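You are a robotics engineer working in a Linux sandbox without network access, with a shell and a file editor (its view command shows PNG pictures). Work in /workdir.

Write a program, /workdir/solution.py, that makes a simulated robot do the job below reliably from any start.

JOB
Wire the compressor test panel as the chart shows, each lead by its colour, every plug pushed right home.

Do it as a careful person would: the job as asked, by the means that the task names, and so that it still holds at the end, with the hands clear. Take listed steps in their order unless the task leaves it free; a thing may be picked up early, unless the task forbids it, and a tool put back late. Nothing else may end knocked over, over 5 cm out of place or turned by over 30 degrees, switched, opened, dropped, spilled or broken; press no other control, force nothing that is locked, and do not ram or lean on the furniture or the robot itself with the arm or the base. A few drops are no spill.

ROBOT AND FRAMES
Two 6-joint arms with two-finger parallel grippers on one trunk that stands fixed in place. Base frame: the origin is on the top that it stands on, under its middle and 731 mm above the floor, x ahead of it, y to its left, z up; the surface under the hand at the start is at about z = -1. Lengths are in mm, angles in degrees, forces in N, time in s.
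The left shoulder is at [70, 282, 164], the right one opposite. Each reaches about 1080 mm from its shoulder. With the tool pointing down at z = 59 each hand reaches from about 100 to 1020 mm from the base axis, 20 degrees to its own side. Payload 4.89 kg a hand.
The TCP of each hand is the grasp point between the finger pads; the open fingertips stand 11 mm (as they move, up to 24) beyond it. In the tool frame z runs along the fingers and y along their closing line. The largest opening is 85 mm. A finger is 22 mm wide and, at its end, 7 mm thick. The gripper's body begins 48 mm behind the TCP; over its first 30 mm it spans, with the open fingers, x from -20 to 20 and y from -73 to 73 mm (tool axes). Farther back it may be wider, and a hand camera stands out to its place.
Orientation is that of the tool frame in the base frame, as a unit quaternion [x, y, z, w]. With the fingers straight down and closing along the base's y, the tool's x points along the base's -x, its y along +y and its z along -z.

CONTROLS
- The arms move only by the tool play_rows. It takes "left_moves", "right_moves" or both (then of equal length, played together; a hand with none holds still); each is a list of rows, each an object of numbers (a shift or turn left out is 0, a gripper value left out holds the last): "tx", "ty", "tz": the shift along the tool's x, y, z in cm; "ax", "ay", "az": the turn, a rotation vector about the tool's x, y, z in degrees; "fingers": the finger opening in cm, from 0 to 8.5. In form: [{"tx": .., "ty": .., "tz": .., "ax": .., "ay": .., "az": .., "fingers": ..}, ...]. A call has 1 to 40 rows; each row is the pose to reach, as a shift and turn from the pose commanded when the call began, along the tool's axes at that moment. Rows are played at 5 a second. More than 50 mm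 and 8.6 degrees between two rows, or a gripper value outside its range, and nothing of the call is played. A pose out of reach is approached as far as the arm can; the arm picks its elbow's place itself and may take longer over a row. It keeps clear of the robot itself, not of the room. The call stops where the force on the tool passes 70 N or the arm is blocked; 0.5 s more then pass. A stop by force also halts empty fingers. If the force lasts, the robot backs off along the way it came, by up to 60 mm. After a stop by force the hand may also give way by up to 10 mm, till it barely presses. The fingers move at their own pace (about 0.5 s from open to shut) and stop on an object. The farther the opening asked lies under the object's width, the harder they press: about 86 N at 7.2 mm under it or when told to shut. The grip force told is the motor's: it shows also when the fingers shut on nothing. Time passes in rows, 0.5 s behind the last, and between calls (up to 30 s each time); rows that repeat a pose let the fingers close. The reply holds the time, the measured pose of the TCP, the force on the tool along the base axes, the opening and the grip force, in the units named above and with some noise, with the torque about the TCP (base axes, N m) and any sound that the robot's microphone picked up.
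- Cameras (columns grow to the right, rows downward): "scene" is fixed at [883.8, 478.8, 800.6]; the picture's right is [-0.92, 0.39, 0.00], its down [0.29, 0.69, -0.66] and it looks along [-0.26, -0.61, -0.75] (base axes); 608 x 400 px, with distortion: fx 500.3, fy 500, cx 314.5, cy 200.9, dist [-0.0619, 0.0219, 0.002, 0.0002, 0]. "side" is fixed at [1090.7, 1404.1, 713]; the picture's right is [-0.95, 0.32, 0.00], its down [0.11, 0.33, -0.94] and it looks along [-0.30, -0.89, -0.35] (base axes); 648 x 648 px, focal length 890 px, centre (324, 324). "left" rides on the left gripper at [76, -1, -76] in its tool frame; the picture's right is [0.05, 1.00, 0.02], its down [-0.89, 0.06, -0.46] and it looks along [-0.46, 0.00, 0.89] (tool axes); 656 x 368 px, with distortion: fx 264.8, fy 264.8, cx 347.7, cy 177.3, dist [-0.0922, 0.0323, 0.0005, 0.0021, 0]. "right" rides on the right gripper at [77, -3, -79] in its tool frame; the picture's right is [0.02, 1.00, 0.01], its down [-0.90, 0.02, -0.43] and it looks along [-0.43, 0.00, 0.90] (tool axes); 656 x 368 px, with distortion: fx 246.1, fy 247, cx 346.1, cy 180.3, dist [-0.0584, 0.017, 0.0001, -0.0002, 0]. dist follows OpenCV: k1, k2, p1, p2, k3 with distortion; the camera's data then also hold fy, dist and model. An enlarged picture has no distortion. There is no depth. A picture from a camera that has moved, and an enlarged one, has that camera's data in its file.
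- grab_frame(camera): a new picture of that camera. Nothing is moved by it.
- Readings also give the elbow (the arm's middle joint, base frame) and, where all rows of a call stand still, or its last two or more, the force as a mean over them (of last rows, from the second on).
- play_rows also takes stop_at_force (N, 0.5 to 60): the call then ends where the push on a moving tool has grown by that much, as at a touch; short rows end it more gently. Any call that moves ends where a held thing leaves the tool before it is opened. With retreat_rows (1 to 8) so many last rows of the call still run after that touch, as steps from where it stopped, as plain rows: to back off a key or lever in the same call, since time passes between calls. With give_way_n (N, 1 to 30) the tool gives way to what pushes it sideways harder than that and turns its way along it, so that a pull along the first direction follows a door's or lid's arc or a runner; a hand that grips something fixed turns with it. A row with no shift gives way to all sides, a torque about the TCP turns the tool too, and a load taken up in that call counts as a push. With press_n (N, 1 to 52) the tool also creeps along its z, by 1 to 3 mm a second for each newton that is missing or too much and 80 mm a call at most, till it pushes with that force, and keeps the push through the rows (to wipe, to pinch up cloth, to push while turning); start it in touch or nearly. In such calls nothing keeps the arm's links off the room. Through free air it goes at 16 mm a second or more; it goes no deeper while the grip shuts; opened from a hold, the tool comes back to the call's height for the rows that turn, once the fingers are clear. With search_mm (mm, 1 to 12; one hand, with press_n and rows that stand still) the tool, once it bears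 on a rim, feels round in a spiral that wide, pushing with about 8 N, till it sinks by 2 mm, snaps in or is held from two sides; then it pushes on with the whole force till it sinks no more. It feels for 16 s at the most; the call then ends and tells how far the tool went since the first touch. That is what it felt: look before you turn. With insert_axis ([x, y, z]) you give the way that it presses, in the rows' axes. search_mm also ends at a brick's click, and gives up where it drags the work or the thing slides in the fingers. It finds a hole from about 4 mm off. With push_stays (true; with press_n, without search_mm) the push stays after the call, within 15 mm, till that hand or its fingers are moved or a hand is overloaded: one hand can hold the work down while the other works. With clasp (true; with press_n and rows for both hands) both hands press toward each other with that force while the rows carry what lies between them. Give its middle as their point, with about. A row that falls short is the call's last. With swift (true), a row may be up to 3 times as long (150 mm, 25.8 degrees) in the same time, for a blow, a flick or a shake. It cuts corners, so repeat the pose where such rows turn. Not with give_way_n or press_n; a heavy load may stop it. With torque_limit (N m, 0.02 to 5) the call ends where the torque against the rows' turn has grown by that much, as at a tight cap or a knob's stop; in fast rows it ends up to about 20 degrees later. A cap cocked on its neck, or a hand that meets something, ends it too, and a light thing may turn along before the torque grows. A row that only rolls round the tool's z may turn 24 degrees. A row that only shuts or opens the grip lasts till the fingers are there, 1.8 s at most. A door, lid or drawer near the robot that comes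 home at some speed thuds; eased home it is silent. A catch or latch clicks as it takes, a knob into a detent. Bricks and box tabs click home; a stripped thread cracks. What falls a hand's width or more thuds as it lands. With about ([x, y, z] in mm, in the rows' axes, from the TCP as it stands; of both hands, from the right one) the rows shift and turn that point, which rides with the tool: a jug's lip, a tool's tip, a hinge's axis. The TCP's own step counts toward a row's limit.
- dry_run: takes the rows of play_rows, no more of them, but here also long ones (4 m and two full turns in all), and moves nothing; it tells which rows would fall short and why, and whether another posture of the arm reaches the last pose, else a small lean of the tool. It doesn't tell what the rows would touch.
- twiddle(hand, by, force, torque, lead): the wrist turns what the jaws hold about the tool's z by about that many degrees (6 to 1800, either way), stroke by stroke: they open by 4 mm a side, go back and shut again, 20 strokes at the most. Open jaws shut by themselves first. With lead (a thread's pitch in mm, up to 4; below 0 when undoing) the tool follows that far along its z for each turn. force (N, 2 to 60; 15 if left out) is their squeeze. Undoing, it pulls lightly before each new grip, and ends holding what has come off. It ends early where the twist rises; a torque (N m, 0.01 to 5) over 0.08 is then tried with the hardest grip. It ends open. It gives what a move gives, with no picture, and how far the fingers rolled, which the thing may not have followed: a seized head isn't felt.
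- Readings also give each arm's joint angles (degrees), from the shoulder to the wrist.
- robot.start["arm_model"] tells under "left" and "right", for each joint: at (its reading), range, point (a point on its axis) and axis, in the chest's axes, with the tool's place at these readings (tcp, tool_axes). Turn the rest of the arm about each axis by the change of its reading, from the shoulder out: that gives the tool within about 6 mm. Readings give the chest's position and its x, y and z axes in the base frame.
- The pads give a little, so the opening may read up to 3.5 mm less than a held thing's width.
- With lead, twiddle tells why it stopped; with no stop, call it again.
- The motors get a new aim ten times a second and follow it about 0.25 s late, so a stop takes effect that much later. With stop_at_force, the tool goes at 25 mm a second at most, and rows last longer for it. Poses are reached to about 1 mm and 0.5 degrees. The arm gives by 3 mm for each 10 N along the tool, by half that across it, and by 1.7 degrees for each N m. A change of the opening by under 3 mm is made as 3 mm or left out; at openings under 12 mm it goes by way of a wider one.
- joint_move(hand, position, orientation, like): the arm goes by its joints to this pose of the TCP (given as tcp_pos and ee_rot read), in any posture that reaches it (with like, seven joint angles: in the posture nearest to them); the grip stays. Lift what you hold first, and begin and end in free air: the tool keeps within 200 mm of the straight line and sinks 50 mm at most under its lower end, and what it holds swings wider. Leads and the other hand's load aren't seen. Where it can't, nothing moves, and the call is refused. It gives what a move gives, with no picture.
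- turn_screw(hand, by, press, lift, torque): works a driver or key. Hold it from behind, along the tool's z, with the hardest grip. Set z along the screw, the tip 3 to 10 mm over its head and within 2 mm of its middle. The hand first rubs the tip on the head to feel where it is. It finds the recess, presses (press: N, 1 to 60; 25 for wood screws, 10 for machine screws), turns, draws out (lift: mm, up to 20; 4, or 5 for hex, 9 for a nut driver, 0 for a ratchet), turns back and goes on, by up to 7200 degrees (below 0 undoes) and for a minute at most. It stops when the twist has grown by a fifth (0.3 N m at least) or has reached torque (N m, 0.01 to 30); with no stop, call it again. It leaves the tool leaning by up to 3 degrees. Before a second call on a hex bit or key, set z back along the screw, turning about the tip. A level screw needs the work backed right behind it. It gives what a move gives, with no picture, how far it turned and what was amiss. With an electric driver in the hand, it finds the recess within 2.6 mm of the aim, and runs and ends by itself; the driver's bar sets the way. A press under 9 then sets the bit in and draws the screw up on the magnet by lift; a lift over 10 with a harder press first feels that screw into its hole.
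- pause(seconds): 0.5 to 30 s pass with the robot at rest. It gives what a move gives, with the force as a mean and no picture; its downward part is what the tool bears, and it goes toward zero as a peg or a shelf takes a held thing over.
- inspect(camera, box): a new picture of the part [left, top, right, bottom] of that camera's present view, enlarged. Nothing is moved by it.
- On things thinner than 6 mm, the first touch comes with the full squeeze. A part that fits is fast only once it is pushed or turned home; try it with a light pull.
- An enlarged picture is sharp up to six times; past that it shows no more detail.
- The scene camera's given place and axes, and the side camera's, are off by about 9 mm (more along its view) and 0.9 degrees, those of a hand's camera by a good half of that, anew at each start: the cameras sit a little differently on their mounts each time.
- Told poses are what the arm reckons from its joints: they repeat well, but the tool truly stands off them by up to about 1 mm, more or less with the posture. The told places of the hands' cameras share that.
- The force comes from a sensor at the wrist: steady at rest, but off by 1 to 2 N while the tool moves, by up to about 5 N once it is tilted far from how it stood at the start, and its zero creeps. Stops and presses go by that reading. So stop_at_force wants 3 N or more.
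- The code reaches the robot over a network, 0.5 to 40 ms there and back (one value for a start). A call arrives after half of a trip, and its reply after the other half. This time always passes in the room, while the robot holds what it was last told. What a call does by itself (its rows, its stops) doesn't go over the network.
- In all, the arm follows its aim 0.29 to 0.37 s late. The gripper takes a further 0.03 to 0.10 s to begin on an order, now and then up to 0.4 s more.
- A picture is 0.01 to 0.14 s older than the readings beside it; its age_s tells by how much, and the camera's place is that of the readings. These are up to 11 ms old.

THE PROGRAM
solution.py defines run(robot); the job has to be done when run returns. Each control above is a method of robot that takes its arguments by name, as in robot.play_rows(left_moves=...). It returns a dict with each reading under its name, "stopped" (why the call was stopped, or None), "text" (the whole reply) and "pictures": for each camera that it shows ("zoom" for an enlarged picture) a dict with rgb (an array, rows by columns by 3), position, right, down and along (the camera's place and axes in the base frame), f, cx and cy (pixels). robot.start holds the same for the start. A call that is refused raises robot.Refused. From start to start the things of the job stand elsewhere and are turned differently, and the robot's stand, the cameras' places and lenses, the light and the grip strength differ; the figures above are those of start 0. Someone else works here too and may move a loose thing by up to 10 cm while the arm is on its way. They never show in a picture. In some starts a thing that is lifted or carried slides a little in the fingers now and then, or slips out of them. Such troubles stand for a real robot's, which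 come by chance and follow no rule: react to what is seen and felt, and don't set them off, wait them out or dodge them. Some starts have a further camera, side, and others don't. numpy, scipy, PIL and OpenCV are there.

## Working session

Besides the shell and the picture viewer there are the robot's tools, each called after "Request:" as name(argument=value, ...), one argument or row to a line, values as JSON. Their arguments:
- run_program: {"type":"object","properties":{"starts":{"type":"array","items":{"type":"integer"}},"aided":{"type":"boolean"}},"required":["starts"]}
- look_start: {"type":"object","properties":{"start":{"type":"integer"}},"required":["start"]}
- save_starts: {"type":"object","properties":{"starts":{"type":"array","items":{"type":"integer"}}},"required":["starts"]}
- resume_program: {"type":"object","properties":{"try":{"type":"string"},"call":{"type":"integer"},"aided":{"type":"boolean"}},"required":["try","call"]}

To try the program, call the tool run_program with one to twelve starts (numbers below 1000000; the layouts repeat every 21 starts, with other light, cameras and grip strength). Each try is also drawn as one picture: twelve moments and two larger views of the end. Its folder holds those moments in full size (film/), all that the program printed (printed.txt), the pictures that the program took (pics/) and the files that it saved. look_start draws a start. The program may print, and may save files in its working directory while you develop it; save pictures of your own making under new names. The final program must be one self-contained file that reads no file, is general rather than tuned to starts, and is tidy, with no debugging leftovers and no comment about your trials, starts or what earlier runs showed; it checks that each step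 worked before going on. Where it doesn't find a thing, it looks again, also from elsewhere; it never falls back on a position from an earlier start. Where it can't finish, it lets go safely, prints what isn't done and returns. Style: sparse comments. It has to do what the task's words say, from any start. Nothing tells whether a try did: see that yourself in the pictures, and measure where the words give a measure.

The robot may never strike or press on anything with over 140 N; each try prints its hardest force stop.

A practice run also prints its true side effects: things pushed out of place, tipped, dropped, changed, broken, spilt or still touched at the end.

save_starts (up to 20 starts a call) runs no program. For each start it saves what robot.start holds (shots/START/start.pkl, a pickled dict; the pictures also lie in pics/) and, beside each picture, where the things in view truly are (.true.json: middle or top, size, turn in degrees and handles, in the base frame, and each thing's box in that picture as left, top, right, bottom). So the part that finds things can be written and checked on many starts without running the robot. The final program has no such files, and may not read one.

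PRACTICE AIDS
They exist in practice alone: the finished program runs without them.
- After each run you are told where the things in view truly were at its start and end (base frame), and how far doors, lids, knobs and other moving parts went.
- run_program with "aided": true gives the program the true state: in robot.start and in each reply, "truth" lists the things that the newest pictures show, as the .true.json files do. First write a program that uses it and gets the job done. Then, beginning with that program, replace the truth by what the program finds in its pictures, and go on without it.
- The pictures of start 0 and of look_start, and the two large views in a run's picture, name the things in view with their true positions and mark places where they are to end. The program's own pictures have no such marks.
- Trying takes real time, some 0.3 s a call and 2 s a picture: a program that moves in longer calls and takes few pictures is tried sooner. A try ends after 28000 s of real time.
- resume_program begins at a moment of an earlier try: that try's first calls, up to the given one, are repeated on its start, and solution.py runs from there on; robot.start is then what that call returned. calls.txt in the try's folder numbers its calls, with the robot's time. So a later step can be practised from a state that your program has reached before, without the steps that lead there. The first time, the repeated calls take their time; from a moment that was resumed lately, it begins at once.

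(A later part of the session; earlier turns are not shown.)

```bash
cd /workdir && cat src/10_core.py src/30_arm.py src/40_rig.py
```

```text
"""Wire the compressor test panel as its chart shows.

One hand holds the loose panel down while the other pushes each plug home.
Lengths are in mm and angles in degrees. Drawings of the panel and the plugs
are in their own units; the scale is measured.
"""
import itertools
from collections import Counter, namedtuple

import cv2
import numpy as np
from scipy.optimize import least_squares, linear_sum_assignment
from scipy.spatial.transform import Rotation

HANDS = ("left", "right")
OTHER = {"left": "right", "right": "left"}
SIDE = {"left": 1, "right": -1}
COLOURS = ("black", "red", "yellow", "blue", "white")
UP = np.array([0.0, 0.0, 1.0])
DOWN = np.diag([-1.0, 1.0, -1.0])
FINGERTIP = 24.0


class Failed(Exception):
    pass


# ---------------------------------------------------------------- geometry

def rot(axis, angle):
    return Rotation.from_euler(axis, angle, degrees=True).as_matrix()


def turn(vector):
    matrices = Rotation.from_rotvec(np.reshape(vector, (-1, 3)), degrees=True).as_matrix()
    return matrices.reshape(*np.shape(vector), 3)


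def rotvec(matrix):
    return Rotation.from_matrix(matrix).as_rotvec(degrees=True)


def norm(v):
    return np.linalg.norm(v, axis=-1)


def unit(v):
    return v / np.maximum(norm(v), 1e-9)[..., None]


def wrap(angle):
    return (angle + 180) % 360 - 180


def blur(image, sigma):
    return cv2.GaussianBlur(image, (0, 0), sigma)


class Frame:
    """Place, heading and scale of a thing that stands level."""

    def __init__(self, origin, yaw, scale=1.0):
        self.origin = np.array(origin, float)
        self.yaw, self.scale = float(yaw), float(scale)
        c, s = np.cos(np.radians(yaw)), np.sin(np.radians(yaw))
        self.axes = np.array([[c, -s, 0], [s, c, 0], [0, 0, 1]])

    def at(self, mm):
        return self.origin + np.asarray(mm, float) @ self.axes.T

    def drawn(self, units):
        return self.at(np.asarray(units, float) * self.scale)

    def local(self, points):
        return (points - self.origin) @ self.axes

    def vector(self):
        return np.r_[self.origin, self.yaw, self.scale]

    @staticmethod
    def of(vector):
        return Frame(vector[:3], vector[3], vector[4])


class Picture:
    """A picture and its camera; fix is the mount's error, refined in place."""

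    def __init__(self, data, camera, fix):
        self.camera, self.fix = camera, fix
        self.rgb = np.asarray(data["rgb"]).astype(np.float32)
        self.told_eye = np.array(data["position"], float)
        axes = np.stack([data["right"], data["down"], data["along"]], 1)
        self.told_axes = Rotation.from_matrix(axes).as_matrix()
        self.focal = np.array([data["f"], data.get("fy", data["f"])])
        self.centre = np.array([data["cx"], data["cy"]])
        self.dist = data.get("dist")
        self.size = np.array(self.rgb.shape[1::-1])
        self.usable = np.ones(self.rgb.shape[:2], np.uint8)

    def pose(self, fix=None):
        fix = self.fix if fix is None else fix
        return (self.told_eye + self.told_axes @ fix[:3],
                self.told_axes @ cv2.Rodrigues(np.radians(fix[3:]))[0])

    def lens(self, q):
        depth = np.maximum(q[..., 2], 1.0)
        x, y = q[..., 0] / depth, q[..., 1] / depth
        if self.dist is not None:
            k1, k2, p1, p2 = (float(k) for k in self.dist[:4])
            x, y = np.clip(x, -3, 3), np.clip(y, -3, 3)
            r = x * x + y * y
            gain = 1 + k1 * r + k2 * r * r
            x, y = (x * gain + 2 * p1 * x * y + p2 * (r + 2 * x * x),
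                    y * gain + 2 * p2 * x * y + p1 * (r + 2 * y * y))
        return np.stack([x, y], -1) * self.focal + self.centre

    def project(self, points, fix=None):
        eye, axes = self.pose(fix)
        return self.lens((points - eye) @ axes)

    def sample(self, points, image=None):
        """Values at a grid of points, and where they are in view."""
        where = self.project(points).astype(np.float32)
        values = cv2.remap(self.rgb if image is None else image, where, None,
                           cv2.INTER_LINEAR, borderMode=cv2.BORDER_REPLICATE)
        return values, cv2.remap(self.usable, where, None, cv2.INTER_NEAREST) > 0


def grid(centre, across, down, columns, rows):
    u = np.arange(columns) - (columns - 1) / 2
    v = np.arange(rows) - (rows - 1) / 2
    return centre + u[None, :, None] * across + v[:, None, None] * down


# ------------------------------------------------------------ arm geometry
# A pose is (x, y, z, yaw, lean about base x, lean about base y).

FINGER_BALLS = np.array([(0, side * y, z, radius) for side in (-1, 1) for y, z, radius in
                         ((7, 12, 15), (9, -8, 16), (20, -30, 21), (43, -62, 24), (12, -70, 30))], float)
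HAND_BALLS = np.array([(85, 0, -103, 25), (52, 0, -118, 15), (-42, 0, -103, 26), (0, 0, -120, 43),
                       (0, 0, -155, 43), (0, 0, -190, 43), (0, 0, -228, 45), (0, 0, -262, 45),
                       *FINGER_BALLS])


def tool_axes(poses):
    zero = np.zeros_like(poses[..., 0])
    lean = turn(np.stack([poses[..., 4], poses[..., 5], zero], -1))
    return lean @ turn(np.stack([zero, zero, poses[..., 3]], -1)) @ DOWN


def pose_of(position, axes):
    pivot = np.cross(-UP, axes[..., 2])
    lean = unit(pivot) * np.degrees(np.arctan2(norm(pivot), -axes[..., 2, 2]))[..., None]
    spin = turn(-lean) @ axes @ DOWN
    yaw = np.degrees(np.arctan2(spin[..., 1, :1], spin[..., 0, :1]))
    return np.concatenate([position, yaw, lean[..., :2]], -1)


class Arm:
    """Where the links are for given tool poses, elbow up and wrist forward."""

    def __init__(self, hand, start):
        model = start["arm_model"][hand]
        points = np.array(model["point"], float)
        self.side = SIDE[hand]
        inward = -self.side * np.array(model["axis"][1])
        offsets = (points - points[0]) @ inward
        flat = points - offsets[:, None] * inward
        self.base = points[0] + start["chest position"]
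        self.shoulder_in, self.forearm_in, self.wrist_in = offsets[[1, 3, 5]]
        self.upper, self.fore = norm(flat[3] - flat[1]), norm(flat[4] - flat[3])
        self.link, self.tool = np.abs(np.array(model["axis"][5:7]) @ (model["tcp"] - points[5]))

    def posture(self, poses):
        """Ball centres and radii, whether each pose is in reach, and the wrist's roll."""
        axes = tool_axes(poses)
        pointing = axes[:, :, 2]
        wrist = poses[:, :3] - self.tool * pointing
        out = wrist - self.base
        radius = np.maximum(norm(out[:, :2]), self.wrist_in + 1)
        heading = np.arctan2(out[:, 1], out[:, 0]) + self.side * np.arcsin(self.wrist_in / radius)
        ahead = np.stack([np.cos(heading), np.sin(heading), 0 * heading], 1)
        leftward = np.cross(UP, ahead)
        inward = -self.side * leftward
        hinge = np.cross(pointing, leftward)
        second = wrist - self.link * unit(hinge)
        first = second - (self.wrist_in - self.forearm_in) * inward
        run, rise = np.sum((first - self.base) * ahead, 1), first[:, 2] - self.base[2]
        span = np.hypot(run, rise)
        bend = (self.upper ** 2 + span ** 2 - self.fore ** 2) / (2 * self.upper * span)
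        raised = np.arctan2(rise, run) + np.arccos(np.clip(bend, -1, 1))
        upper = self.upper * (np.cos(raised)[:, None] * ahead + np.sin(raised)[:, None] * UP)
        shoulder = self.base + self.shoulder_in * inward
        elbow = self.base + upper + self.forearm_in * inward
        top, cap = shoulder + upper, 20 * inward
        collar, cuff = 80 * unit(upper), 80 * unit(first - elbow)
        links = [(self.base + 0 * cap, shoulder + cap, 4, 64, 64), (shoulder, shoulder + collar, 3, 62, 63),
                 (shoulder + 1.5 * collar, top - 1.5 * collar, 8, 47, 47), (top - collar, top, 3, 63, 63),
                 (elbow, top + cap, 4, 66, 66), (elbow + cuff / 2, elbow + cuff, 2, 62, 60),
                 (elbow + 1.5 * cuff, first, 9, 45, 44), (first - cap, second, 5, 44, 44),
                 (second - 20 * unit(hinge), wrist, 5, 44, 44), (wrist - 20 * pointing, wrist, 1, 45, 45)]
        # The housings at the upper arm's ends are square.
        front, half = 49 * np.cross(leftward, unit(upper)), 49 * inward
        low, high = shoulder + 1.15 * collar + front, top - 1.15 * collar + front
        links += [(low - half, low + half, 6, 15, 15), (high - half, high + half, 5, 16, 16),
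                  (high - half + collar / 4, top + front - half, 4, 16, 16)]
        balls = [a[:, None] + np.linspace(0, 1, n)[:, None] * (b - a)[:, None] for a, b, n, *_ in links]
        balls.append(poses[:, None, :3] + np.einsum("nij,kj->nki", axes, HAND_BALLS[:, :3]))
        radii = np.concatenate([np.linspace(a, b, n) for *_, n, a, b in links] + [HAND_BALLS[:, 3]])
        sideways = axes[:, :, 1]
        roll = np.degrees(np.arctan2(-np.sum(sideways * hinge, 1), np.sum(sideways * leftward, 1)))
        reachable = ((span > 170) & (span < self.upper + self.fore - 16) & (norm(hinge) > 0.5)
                     & (radius > self.wrist_in + 90) & (raised < np.radians(140)))
        return np.concatenate(balls, 1), radii, reachable, roll


def finger_outline(opening):
    """Points on the fingers and their links, in the tool's frame."""
    heights, points = (0, 6, 12, 40, 47, 92), []
    for height in np.linspace(0, 92, 20):
        half = opening / 2 + np.interp(height, heights, (7, 7, 14, 14, 29, 55))
        for y in np.linspace(-half, half, 5):
            x = 11 if height < 40 else 17.5 if height > 62 and abs(y) < 26 else 13.5
            points += [(x, y, FINGERTIP - height), (-x, y, FINGERTIP - height)]
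    return np.array(points)


def finger_soles(opening):
    """Points on the sides of the fingers that meet things on the way down, tips first."""
    profile = ((0.5, 0), (2.7, 0), (4.9, 0), (7, 0), (9.5, 8), (12, 10), (14, 12),
               (4, 25), (14, 25), (4, 40), (14, 40), (21, 44), (29, 47))
    return np.array([(x, side * (opening / 2 + y), FINGERTIP - height) for y, height in profile
                     for x in np.linspace(-11, 11, 7) for side in (-1, 1)])


def box_distance(points, low, high):
    return norm(np.maximum(np.maximum(np.subtract(low, points), points - np.array(high)), 0))


def panel_distance(points, panel):
    drawn = panel.local(points) / panel.scale
    return panel.scale * np.min([box_distance(drawn, (-depth, y - half, -60), (0, y + half, PANEL_TOP))
                                 for y, half, depth in zip(BLOCK_Y, BLOCK_HALF, BLOCK_DEPTH)], 0)


def bin_distance(points, panel):
    """Distance from the ground to the right of the panel, where a bin stands."""
    return box_distance(panel.local(points), (-150, -620, -60), (25, -350, 70))


def chart_distance(points, chart):
    sheet = chart.local(points) @ np.stack([CHART_DOWN, ACROSS, np.cross(CHART_DOWN, ACROSS)], 1)
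    size = np.array([CHART_LENGTH, CHART_HALF, 0]) * chart.scale
    return box_distance(sheet, (0, -size[1], -4), size)


# ----------------------------------------------------------------- motion

def stepped(start, waypoints, stride=45.0, spin=7.5):
    """Poses, or pairs of them, from start through the waypoints, no more than a row apart."""
    poses = []
    for a, b in zip([start, *waypoints], waypoints):
        size = max(norm((b - a)[..., :3]).max() / stride, norm((b - a)[..., 3:]).max() / spin)
        for count in itertools.count(max(1, int(np.ceil(size)))):
            leg = np.linspace(a, b, count + 1)
            axes = tool_axes(leg)
            if np.sum(axes[1:] * axes[:-1], (-1, -2)).min() > 1 + 2 * np.cos(np.radians(8.3)):
                break
        poses.append(leg[1:])
    return np.concatenate(poses)


def padded(poses, total):
    return np.asarray(poses)[np.minimum(np.arange(total), len(poses) - 1)]


def steadied(start, rows):
    """The rows averaged over one swing of a hanging lead, so that it doesn't begin to swing."""
    weights = (0.7, 1, 1, 1, 1, 0.7)
    rows = padded([start] * 5 + list(rows), len(rows) + 10)
    return np.array([np.average(rows[k:k + 6], 0, weights) for k in range(len(rows) - 5)])


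def crowding(gap, least):
    return np.where(gap > least, np.maximum(40 - gap, 0) ** 2 / 10, np.inf)


class Rig:
    """The robot, its cameras and the things that its arms must keep off."""

    def __init__(self, robot):
        self.robot, self.state = robot, robot.start
        self.arms = {hand: Arm(hand, robot.start) for hand in HANDS}
        self.fix = {camera: np.zeros(6) for camera in robot.start["pictures"]}
        self.first = {camera: Picture(data, camera, self.fix[camera])
                      for camera, data in robot.start["pictures"].items()}
        self.fixed_cameras = [camera for camera in self.first if camera not in HANDS]
        self.aim = {hand: self.measured(hand) for hand in HANDS}
        self.mount = {}
        for hand in HANDS:
            axes, picture = tool_axes(self.aim[hand]), self.first[hand]
            self.mount[hand] = ((picture.told_eye - self.aim[hand][:3]) @ axes, axes.T @ picture.told_axes)
        self.panel = self.chart = None
        self.sounds = []
        _RIG[0] = self  #D

    def unwound(self, hand, poses):
        """The poses with their yaw counted the way the wrist can turn."""
        result = np.array(poses, float).reshape(-1, 6)
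        roll = self.arms[hand].posture(result)[3]
        result[:, 3] = roll + wrap(result[:, 3] - roll)
        return result.reshape(np.shape(poses))

    def measured(self, hand):
        axes = Rotation.from_quat(self.state[hand + "_ee_rot"]).as_matrix()
        return self.unwound(hand, pose_of(self.state[hand + "_tcp_pos"], axes))

    def force(self, hand):
        return np.array(self.state[hand + "_ft_force"], float)

    def opening(self, hand):
        return self.state[hand + "_gripper_width"]

    def margins(self, hand, poses):
        """Clearance of the arm from the things round it, and a mark far below 0 where it is out of reach."""
        balls, radii, reachable, roll = self.arms[hand].posture(np.atleast_2d(poses))
        gap = chart_distance(balls, self.chart) - radii
        height = balls[..., 2] - self.panel.drawn(UP * PANEL_FOOT)[2]
        near = 4 * (np.min([panel_distance(balls, self.panel), bin_distance(balls, self.panel), height], 0) - radii)
        near[:, -len(FINGER_BALLS):] = np.inf
        return np.minimum(gap, near).min(1), np.where(reachable & (np.abs(roll) < 170), 500.0, -500.0)

    def room(self, hand, poses):
        return np.minimum(*self.margins(hand, poses))

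    def apart(self, hand, poses, other_poses):
        """Clearance between the arms, pose by pose."""
        a, ra = self.arms[hand].posture(np.atleast_2d(poses))[:2]
        b, rb = self.arms[OTHER[hand]].posture(np.atleast_2d(other_poses))[:2]
        squared = (np.sum(a * a, 2)[:, :, None] + np.sum(b * b, 2)[:, None]
                   - 2 * a @ b.transpose(0, 2, 1))
        return (np.sqrt(np.maximum(squared, 0)) - ra[:, None] - rb).min((1, 2))

    def choose(self, hand, poses, costs, others=(), least=6.0, least_apart=12.0, bound=np.inf):
        """Index and cost of the cheapest pose that leaves room; the index is None if none is under bound."""
        poses, best = np.array(poses), (None, bound)
        for batch in np.array_split(np.argsort(costs), len(poses) // 150 + 1):
            if costs[batch[0]] >= best[1]:
                break
            totals = costs[batch] + crowding(self.room(hand, poses[batch]), least)
            for other in others:
                batch, totals = batch[totals < best[1]], totals[totals < best[1]]
                if len(batch):
                    totals += crowding(self.apart(hand, poses[batch], other), least_apart)
            if np.any(totals < best[1]):
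                best = (batch[totals.argmin()], totals.min())
        return best

    def play(self, rows, fingers=None, **options):
        """Play one pose a row for each hand; returns why it stopped, or None."""
        count = max(len(poses) for poses in rows.values())
        rows = {hand: padded(poses, count) for hand, poses in rows.items()}
        swing = max(norm(poses[:, 3:] - self.aim[hand][3:]).max() for hand, poses in rows.items())
        chunk = 40 if swing < 150 else 20
        for first in range(0, count, chunk):
            moves = {}
            for hand, poses in rows.items():
                part, axes = poses[first:first + chunk], tool_axes(self.aim[hand])
                values = np.c_[(part[:, :3] - self.aim[hand][:3]) @ axes / 10,
                               rotvec(axes.T @ tool_axes(part))]
                if hand in (fingers or {}):
                    values = np.c_[values, np.broadcast_to(fingers[hand], count)[first:first + chunk] / 10]
                moves[hand + "_moves"] = [dict(zip(("tx", "ty", "tz", "ax", "ay", "az", "fingers"), row))
                                          for row in values.round(4).tolist()]
            self.state = self.robot.play_rows(**moves, **options)
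            self.sounds += [line for line in self.state["text"].splitlines() if line.startswith("heard")]
            stopped = self.state["stopped"]
            odd = [l for l in self.state["text"].splitlines() if not l.startswith(('time', 'left_', 'right_', 'chest', 'left joints', 'right joints', 'truth', 'stops so far'))]  #D
            if odd: log('  ::', *[l[:260] for l in odd])  #D
            for hand, poses in rows.items():
                self.track(hand, poses[first:first + chunk][-1], stopped or "press_n" in options)
            if stopped:
                return stopped
        return None

    def track(self, hand, asked, cut_short):
        measured = self.measured(hand)
        off = measured - asked
        strayed = norm(self.force(hand)) < 3.5 and (norm(off[:3]) > 1.5 or norm(off[3:]) > 0.9)
        self.aim[hand] = measured if cut_short or strayed else asked

    def settle(self, hand):
        """Count further moves from where the hand has come to rest in free air."""
        self.aim[hand] = self.measured(hand)

    def move(self, hand, *waypoints, fingers=None, stride=45.0, rest=0, **options):
        """Move one hand straight through the waypoints."""
        poses = stepped(self.aim[hand], self.unwound(hand, waypoints), stride)
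        return self.play({hand: padded(poses, len(poses) + rest)},
                         None if fingers is None else {hand: fingers}, **options)

    def clearances(self, pairs):
        left, right = pairs[:, 0], pairs[:, 1]
        return np.min([*self.margins("left", left), *self.margins("right", right), self.apart("left", left, right)], 1)

    def find_way(self, start, goal, freedom):
        """Pairs of poses that lead both arms from start to goal, searched from both ends."""
        needed = np.minimum([15, 0, 15, 0, 20], self.clearances(np.array([start, goal])) - 3)

        def free(a, b):
            return np.all(self.clearances(stepped(a, [b], 30)) >= needed)

        if free(start, goal):
            return [goal]
        trees, random = ([[start]], [[goal]]), np.random.default_rng(0)
        for attempt in range(900):
            own, others = trees[attempt % 2], trees[1 - attempt % 2]
            path = own[int(len(own) * random.random() ** 3)]
            step = random.normal(size=(2, 6)) * [60, 60, 50, 25, 12, 12] * freedom * min(0.5 + attempt / 100, 1.3)
            via = path[-1] + step + (others[0][0] - path[-1]) * random.random((2, 6)) ** 2
            via[:, 2] = np.maximum(via[:, 2], np.minimum(start[:, 2], goal[:, 2]) + 20 * freedom[:, 0])
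            via = np.where(random.random((2, 1)) < 0.25, path[-1], via)
            if free(path[-1], via):
                own.append(path + [via])
                nearest = min(others, key=lambda other: norm(other[-1] - via).sum())
                for other in (others[0], nearest):
                    if free(via, other[-1]):
                        return (own[-1] + other[::-1])[::-1 if attempt % 2 else 1][1:]
        raise Failed("no free way for the arms")

    def travel(self, ways, fingers=None, rest=1, carrying=None, steady=False, **options):
        """Move the hands through free air, from waypoint to waypoint together."""
        count = max(len(way) for way in ways.values())
        goals = np.stack([padded(self.unwound(hand, ways.get(hand, [self.aim[hand]])), count)
                          for hand in HANDS], 1)
        freedom = np.array([[0.3 if hand == carrying else 1.0] for hand in HANDS])
        way = [np.array([self.aim[hand] for hand in HANDS])]
        for goal in goals:
            way += self.find_way(way[-1], goal, freedom)
        rows = stepped(way[0], way[1:])
        if steady:
            rows = steadied(way[0], rows)
        if len(way) > count + 1 or self.clearances(rows).min() < 3: log('  way', len(way) - 1 - count, len(rows), self.clearances(rows))  #D
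        return self.play(dict(zip(HANDS, padded(rows, len(rows) + rest).swapaxes(0, 1))), fingers, **options)

    def camera_poses(self, hand, eyes, targets, yaws):
        """Tool poses that put the hand's camera at eyes, with targets seen above the fingers."""
        offset, mount = self.mount[hand]
        level = turn(np.outer(yaws, UP)) @ DOWN
        sight, wanted = level @ mount @ unit(np.array([0, -0.15, 1.0])), unit(targets - eyes)
        angles = np.degrees(np.arccos(np.clip(np.sum(sight * wanted, 1), -1, 1)))
        axes = turn(unit(np.cross(sight, wanted)) * angles[:, None]) @ level
        return pose_of(eyes - axes @ offset, axes)

    def shoot(self, camera, points=None):
        """A new picture, enlarged to the points if they are given and in view."""
        box = None if points is None else self.box_round(camera, np.array(points))
        reply = self.robot.inspect(camera=camera, box=box) if box else self.robot.grab_frame(camera=camera)
        picture = Picture(reply["pictures"]["zoom" if box else camera], camera, self.fix[camera])
        picture.truth = reply.get('truth')  #D
        if camera in HANDS:
            self.mask_fingers(picture)
        return picture

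    def box_round(self, camera, points):
        lens = self.first[camera]
        eye, axes = lens.told_eye, lens.told_axes
        if camera in HANDS:
            pose = self.measured(camera)
            offset, mount = self.mount[camera]
            axes = tool_axes(pose) @ mount
            eye = pose[:3] + tool_axes(pose) @ offset + axes @ self.fix[camera][:3]
        pixels = np.clip(lens.lens((points - eye) @ axes), 0, lens.size)
        low, high = pixels.min(0), pixels.max(0)
        if np.any(high - low < 4):
            return None
        half = lens.size * np.clip(np.max((high - low) / lens.size), 1 / 6, 1) / 2
        middle = np.clip((low + high) / 2, half, lens.size - half)
        return [int(v) for v in (*(middle - half), *(middle + half))]

    def mask_fingers(self, picture):
        pose, inner = self.measured(picture.camera), self.opening(picture.camera) / 2 - 4
        tip = FINGERTIP + 4 - 13 * (self.opening(picture.camera) / 85) ** 3
        for side in (-1, 1):
            for outline in ([(inner, tip), (inner + 24, tip), (inner + 24, -20), (inner, -20)],
                            [(inner - 5, -8), (inner + 30, -8), (85, -50), (0, -50)]):
                corners = np.array([(x, side * y, z) for x in (-17, 17) for y, z in outline])
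                pixels = picture.project(pose[:3] + corners @ tool_axes(pose).T)
                cv2.fillConvexPoly(picture.usable, cv2.convexHull(pixels.astype(np.int32)), 0)
```

```bash
cd /workdir && cat src/50_plugs.py src/75_plan.py
```

```text
# ---------------------------------------------------------------- the plugs

BODY, PIN, GIRTH, CORD = 22.5, 7.8, 10.0, 2.9
OPPONENT = np.array([[0.33, 0.34, 0.33], [1.1, -1.1, 0], [0.35, 0.35, -0.7]], np.float32)
HUES = {"red": (0.93, 0.37, 0.3), "yellow": (0.0, 1.0, 0.17), "blue": (-0.45, -0.9, 0.22)}


class Outline:
    """Mirrored strokes, as points along the plug's axis, across it and away from the eye."""

    def __init__(self, *strokes):
        strokes = [np.multiply(stroke, (1, side, 1)) for stroke in strokes for side in (-1, 1)]
        self.ends = np.concatenate([np.repeat(stroke, 2, 0)[1:-1] for stroke in strokes])
        self.parts = np.repeat(range(len(strokes)), [len(stroke) - 1 for stroke in strokes])

    def seen(self, project, eye, centres, ways, scale):
        """Middles and doubled directions of the pieces in a picture, for each plug."""
        sight = eye - centres
        across = unit(np.cross(ways, sight))
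        behind = np.cross(ways, across) * np.sign(np.sum(ways * sight, -1, keepdims=True))
        ends = project(centres[:, None] + self.ends * scale @ np.stack([ways, across, behind], 1))
        x, y = unit(ends[:, 1::2] - ends[:, ::2]).transpose(2, 0, 1)
        return (ends[:, 1::2] + ends[:, ::2]) / 2, np.stack([x * x - y * y, 2 * x * y], -1)


def arc(along, radius, angles):
    return [(along, radius * np.cos(a), radius * np.sin(a)) for a in np.radians(angles)]


def flank(start, end, pieces):
    return np.linspace((*start, 0), (*end, 0), pieces + 1)


PLUG_ENDS = (arc(18.95, 1.25, (90, 35)) + [(17.1, 2.1, 0)], flank((17.1, 2.1), (12.5, 2.1), 2),
             arc(11.25, 5.1, (62, 45, 22)), arc(-10.9, 4.8, (-20, -36, -48)), flank((-12, 3.2), (-17.8, 2.25), 3))
LYING = Outline(*PLUG_ENDS, flank((10.8, 5.1), (-10.4, 5.1), 8), flank((-18.5, CORD / 2), (-26, CORD / 2), 3))
HELD = Outline(*PLUG_ENDS, flank((11.25, 5.1), (7.5, 5.1), 2), arc(11.25, 5.1, (-20, -40, -58, -75, -90)),
               arc(11.25, 2.1, (-30, -90)))
CABLE = Outline(flank((4, CORD / 2), (-4, CORD / 2), 4))


class Plug:
    """Middle of the plug's body, the way its pin points and how well it was seen."""

    def __init__(self, colour, centre, way, score=0.0):
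        self.colour, self.centre, self.way, self.score = colour, centre, way, score

    def at(self, along):
        return self.centre + np.multiply.outer(along, self.way)


def sharp_edges(rgb, sigma):
    """Direction of sharp edges as a doubled angle, about 1 long; soft shadows count for little."""
    fine = blur(cv2.transform(np.log(rgb + 30), OPPONENT), sigma)
    band = fine - 0.9 * blur(fine, 2.5 * sigma)
    gx, gy = (cv2.Sobel(band, -1, dx, 1 - dx, scale=sigma / 8) for dx in (1, 0))
    xx, yy, xy = (cv2.transform(a * b, np.ones((1, 3))) for a, b in ((gx, gx), (gy, gy), (gx, gy)))
    energy = xx + yy
    level = 0.6 * energy + 0.8 * blur(energy, 2.2 * sigma) + 5 * np.median(energy[::4, ::4]) + 2e-5
    return np.dstack([(yy - xx) / level, -2 * xy / level])


class View:
    """A picture made ready for matching plugs near a point."""

    def __init__(self, picture, point, scale):
        self.picture, self.scale, self.eye = picture, scale, picture.pose()[0]
        self.density = picture.focal[0] / norm(self.eye - point)
        self.sharp = sharp_edges(picture.rgb, max(0.8, 0.25 * self.density))
        self.soft = 1.5 * blur(self.sharp, 0.8 * self.density)
        self.busy = np.clip(4 * norm(self.soft) - 0.8, 0, 1)

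    def pieces(self, centres, ways, soft=False, outline=LYING):
        pixels, directions = outline.seen(self.picture.project, self.eye, centres, ways, self.scale)
        found = cv2.remap(self.soft if soft else self.sharp, pixels.astype(np.float32), None, cv2.INTER_LINEAR)
        return np.einsum("nki,nki->nk", found, directions)

    def likeness(self, plug, outline=LYING):
        """High only where all parts of the outline show."""
        pieces = self.pieces(plug.centre[None], plug.way[None], False, outline)[0]
        found = np.bincount(outline.parts, pieces) / np.bincount(outline.parts)
        return np.sqrt(np.clip(found, 0, 0.8))[outline.parts].mean() ** 2 / 0.8

    def shows(self, point):
        return self.picture.sample(point[None, None])[1].all()

    def search(self, middle, half, step=1.2, least=0.25):
        """Likely plugs that lie level within half of the middle."""
        size, rim = 2 * int((half + 36) / step) + 1, int(36 / step)
        rgb, seen = self.picture.sample(grid(middle, OUT * step / 2, ACROSS * step / 2, 2 * size, 2 * size),
                                        blur(self.picture.rgb, 0.2 * step * self.density))
        if seen.mean() < 0.1:
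            return []
        edges = cv2.resize(blur(sharp_edges(rgb, 0.8) * seen[..., None], 0.8), (size, size),
                           interpolation=cv2.INTER_AREA)

        def flatten(points):
            rays = points - self.eye
            return ((self.eye - middle) + rays * (middle[2] - self.eye[2]) / rays[..., 2:])[..., :2] / step + rim

        ways = turn(np.outer(np.arange(0, 360, 7.5), UP)) @ OUT
        scores = []
        for pixels, directions in zip(*LYING.seen(flatten, self.eye, middle + 0 * ways, ways, self.scale)):
            template = np.zeros((2 * rim + 1, 2 * rim + 1, 2), np.float32)
            np.add.at(template, tuple(np.clip(np.rint(pixels), 0, 2 * rim).astype(int).T[::-1]), directions)
            scores.append(cv2.matchTemplate(edges, template, cv2.TM_CCORR) / len(pixels))
        best = np.max(scores, 0)
        peaks = np.argwhere((best > least) & (best == cv2.dilate(best, np.ones((9, 9)))))
        return [Plug(None, middle + (np.array([u, v, 0]) - (size // 2 - rim) * (1 - UP)) * step,
                     ways[np.argmax([s[v, u] for s in scores])], best[v, u]) for v, u in peaks]

    def tint(self, plug):
        """Strip by strip across the body: its hues, its brightness, and how it differs from the ground."""
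        across = unit(np.cross(plug.way, self.eye - plug.centre)) * self.scale
        body, ground = (np.log(self.picture.sample(points)[0] + 30) @ OPPONENT.T for points in
                        (grid(plug.centre, across, plug.way * self.scale, 9, 19),
                         grid(plug.centre, 3 * across, 3 * plug.way, 17, 21)))
        body, ground = np.median(body, 0), np.median(ground, (0, 1))
        return np.c_[body[:, 1:] @ np.array(list(HUES.values())).T[:2], body[:, 0] - 0.5 * ground[0] - 2.8,
                     norm((body - ground) * [0.12, 1, 1])]


def name_colour(tint):
    """The colour of a plug with this tint, and the share of its width that has it."""
    hues, brightness, contrast = tint[:, :3], tint[:, 3], tint[:, 4]
    strength = np.sort(hues, 0)[-2]
    colour = list(HUES)[strength.argmax()]
    bright = np.clip(0.5 + 6 * brightness, 0, 1)
    if strength.max() > HUES[colour][2]:
        return colour, np.clip(hues[:, strength.argmax()] / HUES[colour][2] * 2 - 1, bright, 1).mean()
    if np.median(brightness) > 0:
        return "white", bright.mean()
    return "black", np.clip(contrast / 0.07 - 0.3, 0, 1).mean()


def judge(plug, views):
    """The plug with its colour and score, from the views that show it."""
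    likeness = np.array([view.likeness(plug) for view in views])
    colour, filled = name_colour(np.average([view.tint(plug) for view in views], 0, likeness ** 4 + 1e-9))
    score = (0.75 * likeness.max() + 0.25 * likeness.mean()) * min(0.3 + 0.8 * filled, 1)
    return Plug(colour, plug.centre, plug.way, score)


def agreement(views, centres, ways, soft=False, outline=LYING):
    return sum(np.maximum(view.pieces(centres, ways, soft, outline).mean(1), 0) ** 2 for view in views)


def climb(score, start, spread, rounds, count=160):
    """The values near start with the highest score, by sampling ever closer to the best."""
    random, best = np.random.default_rng(0), np.array(start, float)
    shape = np.diag(spread)
    for _ in range(rounds):
        trials = np.r_[[best], best + random.normal(size=(count, len(shape))) @ shape]
        scores = score(trials)
        order = np.argsort(-scores)
        shape = np.r_[0.35 * shape[-24:], (trials[order[:12]] - trials[order[:4]].mean(0)) / 3.5]
        best = trials[order[0]]
    return best, scores.max()


def lying_at(panel, x, y):
    """Middle of a plug that lies on the board, or on the table beside it."""
    drop = BOARD_THICKNESS if abs(y) > BOARD_HALF * panel.scale else 0
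    return panel.at([x, y, (PANEL_FOOT + GIRTH / 2) * panel.scale - drop])


def fit_plug(guess, source, views, panel):
    """The plug that source shows at guess, placed by all views; it most likely lies flat."""
    views = [view for view in views if view is source or view.shows(guess.centre)]
    ray = (source.eye - guess.centre) / (source.eye - guess.centre)[2]
    across = np.cross(UP, guess.way)
    rest = (lying_at(panel, *panel.local(guess.centre)[:2]) - guess.centre)[2]

    def plugs(v, facing):
        return (guess.centre + v[:, :3] @ [guess.way, across, ray],
                facing * unit(guess.way + v[:, 3:] @ [across, ray]))

    def score(v, soft=False, facing=1):
        doubt = ((v[:, 2] - rest) / 5) ** 2 + (v[:, 4] / 0.2) ** 2
        return agreement(views, *plugs(v, facing), soft) - 0.1 * doubt / (1 + doubt) - 0.0005 * doubt

    trials = np.array([(0, 0, rest + rise, 0, tilt) for rise in np.arange(-12, 44, 1.5)
                       for tilt in np.arange(-0.6, 0.61, 0.15)])
    rough, _ = climb(lambda v: score(v, True), trials[score(trials, True).argmax()], (1.2, 0.8, 1.5, 0.06, 0.1), 3)
    fits = [(*climb(lambda v: score(v, False, facing), rough, (0.6, 0.3, 0.7, 0.025, 0.06), 4), facing)
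            for facing in (1, -1)]
    values, _, facing = max(fits, key=lambda fit: fit[1])
    centres, ways = plugs(values[None], facing)
    return judge(Plug(None, centres[0], ways[0]), views)


def overlap(a, b):
    along = np.linspace(-13, 13, 7)
    return norm(a.at(along)[:, None] - b.at(1.5 * along)).min() < 8


def find_plugs(views, panel, known):
    """Loose plugs in front of the panel, best seen first, leaving out the known ones."""
    guesses = [(guess, view) for view in views for x in (50, 190) for y in range(-380, 461, 140)
               for guess in view.search(lying_at(panel, x, y), 80)]
    for guess, view in guesses:
        guess.score *= 0.6 + name_colour(view.tint(guess))[1]
    plugs = []
    for guess, view in sorted(guesses, key=lambda pair: -pair[0].score):
        ray = unit(guess.centre - view.eye)
        hidden = panel_distance(guess.centre - np.outer(np.arange(0, 150, 8), ray), panel).min() == 0
        if not hidden and len(plugs) < 30 and all(norm(np.cross(plug.centre - view.eye, ray)) > 4 + 14 * plug.score
                                                  for plug in plugs + known):
            plugs.append(fit_plug(guess, view, views, panel))
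    kept = []
    for plug in sorted(plugs, key=lambda plug: -plug.score):
        if plug.score > 0.36 and not any(overlap(plug, other) for other in kept + known):
            kept.append(plug)
    return kept


def close_plug(views, panel, plug):
    """The plug as close views show it, or None."""
    found = []
    for view, middle in zip(views, (lying_at(panel, *panel.local(plug.centre)[:2]), plug.centre)):
        guesses = sorted(view.search(middle, 25, 1.0), key=lambda guess: -guess.score)
        found += [fit_plug(guess, view, views, panel) for guess in [plug] + guesses[:3]]
    log('  close', [(p.colour, round(float(p.score), 2), int(norm(p.centre - plug.centre))) for p in found if p.score > 0.4])  #D
    return max((p for p in found if p.colour == plug.colour and p.score > 0.45), default=None,
               key=lambda p: p.score - norm((p.centre - plug.centre)[:2]) / 50)


def trace_cable(views, plug, scale):
    """Short pieces of the cable behind a plug, each described like a plug."""
    pieces, end, way = [], plug.at(-18 * scale), plug.way
    bends = np.array(list(itertools.product(np.arange(-0.6, 0.61, 0.05), np.arange(-0.3, 0.31, 0.1))))
    for _ in range(6):
        ways = unit(way + bends @ [np.cross(UP, way), UP])
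        way = ways[np.argmax(agreement(views, end - 4.5 * ways, ways, False, CABLE) - bends ** 2 @ [0.6, 2])]
        pieces.append(Plug(plug.colour, end - 4.5 * way, unit(way * [1, 1, 0])))
        end = end - 9 * way
    return pieces


def occupied(views, points):
    """Near 1 where every view that shows a point has an edge there."""
    samples = [view.picture.sample(points, view.busy) for view in views]
    least = np.min([np.where(seen, busy, np.inf) for busy, seen in samples], 0)
    return np.where(np.isfinite(least), least, 0)


def seated_plug(views, panel, socket):
    """What the views show of a plug in this socket, and the gap between its body and the face."""
    def plugs(v):
        ways = unit(np.c_[-np.ones(len(v)), v[:, 3:]])
        noses = v[:, :3] + ACROSS * SOCKET_Y[socket] * panel.scale
        return panel.at(noses - ways * BODY * panel.scale / 2), ways @ panel.axes.T

    def score(v):
        return agreement(views, *plugs(v)) - 0.01 * np.sum((v / (6, 0.7, 0.4, 0.06, 0.06)) ** 2, 1)

    trials = np.array([(gap, y, 0, 0, 0) for gap in np.arange(-1, 10, 0.4) for y in (-0.7, 0, 0.7)])
    views = [view for view in views if view.shows(plugs(trials)[0][0])] or views
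    values, _ = climb(score, trials[score(trials).argmax()], (0.7, 0.4, 0.3, 0.03, 0.03), 4)
    centres, ways = plugs(values[None])
    return judge(Plug(None, centres[0], ways[0]), views), values[0]


def held_plug(view, pose, held):
    """The plug between the fingers, in the tool's frame, as the hand's own camera sees it."""
    axes = tool_axes(pose)
    sight = unit((view.eye - pose[:3]) @ axes - held.centre)
    normal = np.cross(held.way, ACROSS)

    def plugs(v):
        return (held.centre + v[:, :3] @ [np.cross(ACROSS, sight), ACROSS, sight],
                unit(held.way + v[:, 3:] @ [ACROSS, normal]))

    def score(v, soft=False):
        centres, ways = plugs(v)
        doubt = np.sum((v / (8, 1.5, 4, 0.06, 0.5)) ** 2, 1)
        return agreement([view], pose[:3] + centres @ axes.T, ways @ axes.T, soft, HELD) - 0.02 * doubt

    trials = np.array([(x, y, 0, 0, tilt) for x in np.arange(-12, 12.1, 0.75) for y in (-0.7, 0, 0.7)
                       for tilt in np.arange(-0.6, 0.61, 0.1)])
    values, _ = climb(score, trials[score(trials, True).argmax()], (0.6, 0.4, 1.5, 0.02, 0.06), 7)
    centres, ways = plugs(values[None])
    likeness = view.likeness(Plug(None, pose[:3] + axes @ centres[0], axes @ ways[0]), HELD)
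    unsure_depth = values[2] * 9 / (9 + values[2] ** 2 + values[0] ** 2)
    centre = centres[0] - unsure_depth * sight
    return Plug(held.colour, centre * [1, 0, 1], unit(ways[0] * [1, 0, 1]), likeness)


# ------------------------------------------------------- order of the work
# A lead is lifted clear by one plug, and its other plug is landed in a free lane: a strip
# in front of the panel, named by its y. Leads that a wired loop would cover are parked first.

Move = namedtuple("Move", "cost colour hand socket landing place")
LANES = np.arange(-380.0, 461.0, 10.0)
NEVER = 5000.0


def nearness(ys, span, margin):
    """1 within the span, falling to 0 at the margin outside it."""
    return np.clip(1 - np.maximum(min(span) - ys, ys - max(span)) / margin, 0, 1)


class Planner:
    def __init__(self, rig, wiring):
        panel, held = rig.panel, in_hand(rig.panel.scale, 0)
        self.panel, self.ys = panel, SOCKET_Y * panel.scale
        self.sockets = {colour: [k for k, wire in enumerate(wiring) if wire == colour] for colour in COLOURS}
        spots = np.array([lying_at(panel, 95, y) for y in LANES])
        bases = np.min([norm((spots - arm.base)[:, :2]) for arm in rig.arms.values()], 0)
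        self.ground = (120 * nearness(np.abs(LANES), BOARD_HALF * panel.scale + np.array([-8, 12]), 22)
                       + 12 * np.maximum(195 - bases, 0))
        self.push, self.lay, self.take, self.land = {}, {}, {}, {}
        for hand in HANDS:
            grasps = np.array([[grasp_pose(laid(panel, x, y + dy, yaw), held) for y in LANES]
                               for x, dy, yaw in ((80, 0, 0), *itertools.product((70, 115), (-25, 25), (-40, 40)))])
            rooms = np.array([np.minimum(rig.room(hand, poses), elbow_room(rig, hand, poses)) for poses in grasps])
            poses, costs = carrying_poses(rig, hand, np.concatenate([TOUCHDOWN + y * ACROSS for y in LANES]))
            costs += crowding(elbow_room(rig, hand, poses), 6)
            self.land[hand] = np.minimum(costs.reshape(len(LANES), -1).max(1), NEVER)
            self.lay[hand] = np.minimum(crowding(rooms[0], 6), NEVER)
            self.take[hand] = 500 * np.mean(rooms < 3, 0)
            self.push[hand] = np.minimum([plan_push(rig, hand, k, held)[0] for k in range(len(wiring))], NEVER)

    def span(self, colour):
        return self.ys[self.sockets[colour]]

    def blocked(self, colour, loops, leads):
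        return (self.ground + sum(800 * nearness(LANES, self.span(other), 85) ** 2 for other in loops)
                + sum(300 * nearness(LANES, ys, 60) ** 2 for other, ys in leads.items() if other != colour))

    def beside(self, first, second):
        """How ill each lane suits a plug that is bound for second while its mate is in first."""
        away = (LANES - self.ys[first]) * np.sign(second - first)
        return (400 * nearness(away, (-20, 20), 55) + 60 * (away < 0) + 0.2 * np.abs(away)
                + 0.1 * np.maximum(np.abs(away) - 230, 0) ** 2
                + np.min([self.take[hand] + self.lay[hand] / 10 + self.push[hand][second] for hand in HANDS], 0))

    def wirings(self, colour, blocked):
        moves = []
        for first, second in itertools.permutations(self.sockets[colour]):
            suits = blocked + self.beside(first, second)
            for hand in HANDS:
                costs = suits + self.land[hand] + self.push[hand][first]
                moves.append(Move(costs.min(), colour, hand, first, *[LANES[costs.argmin()]] * 2))
        return moves

    def parkings(self, colour, blocked):
        later = np.min([self.lay[hand] + self.take[hand] / 4 + self.push[hand][self.sockets[colour]].min()
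                        for hand in HANDS], 0)
        moves = []
        for hand, step in itertools.product(HANDS, (-50, 50)):
            costs = (300 + self.lay[hand] + later - later.min() + blocked - 0.1 * np.abs(LANES)
                     + np.interp(LANES + step, LANES, self.land[hand] + blocked, NEVER, NEVER))
            moves.append(Move(costs.min(), colour, hand, None, LANES[costs.argmin()] + step, LANES[costs.argmin()]))
        return moves

    def finishings(self, colour, socket, loops, leads):
        """Ways to go on with a lead that has one plug in."""
        first, = set(self.sockets[colour]) - {socket}
        suits, moves = self.blocked(colour, loops, leads) + self.beside(first, socket), []
        for hand in HANDS:
            costs = suits + self.lay[hand]
            moves += [Move(self.push[hand][socket], colour, hand, socket, None, LANES[costs.argmin()]),
                      Move(300 + costs.min(), colour, hand, None, None, LANES[costs.argmin()])]
        return moves

    def rehearse(self, order, loops, leads):
        """The choice of moves at each step when the leads are wired in this order, with the step's cost."""
        def cheapest(moves):
            takes = {hand: np.interp(leads[moves[0].colour], LANES, self.take[hand]).min() for hand in HANDS}
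            return min((move._replace(cost=move.cost + takes[move.hand]) for move in moves), key=lambda m: m.cost)

        leads = dict(leads)
        for index, colour in enumerate(order):
            for later in range(len(order) - 1, index, -1):
                other = order[later]
                if nearness(leads[other], self.span(colour), 30).any():
                    moves = self.parkings(other, self.blocked(other, (*loops, *order[:later]), leads))
                    move = cheapest(moves)
                    leads[other] = np.array([move.place, move.landing])
                    yield move.cost, moves
            blocked = self.blocked(colour, (*loops, *order[:index]), leads)
            moves = self.wirings(colour, blocked)
            least = min(move.cost for move in moves)
            moves += [move._replace(cost=move.cost + least) for move in self.parkings(colour, blocked)]
            yield cheapest(moves).cost, moves
            del leads[colour]

    def openings(self, loops, leads, misses):
        """The ways to begin the best order of work."""
        best = (np.inf, [])
        for order in itertools.permutations(leads):
            total, first = 0, None
            for cost, moves in self.rehearse(order, loops, leads):
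                total += cost if first else cost + 150 * misses[moves[0].colour] ** 2
                first = first or moves
                if total >= best[0]:
                    break
            else:
                best = (total, first)
                self.last = (total, order)  #D
        return best[1]
```

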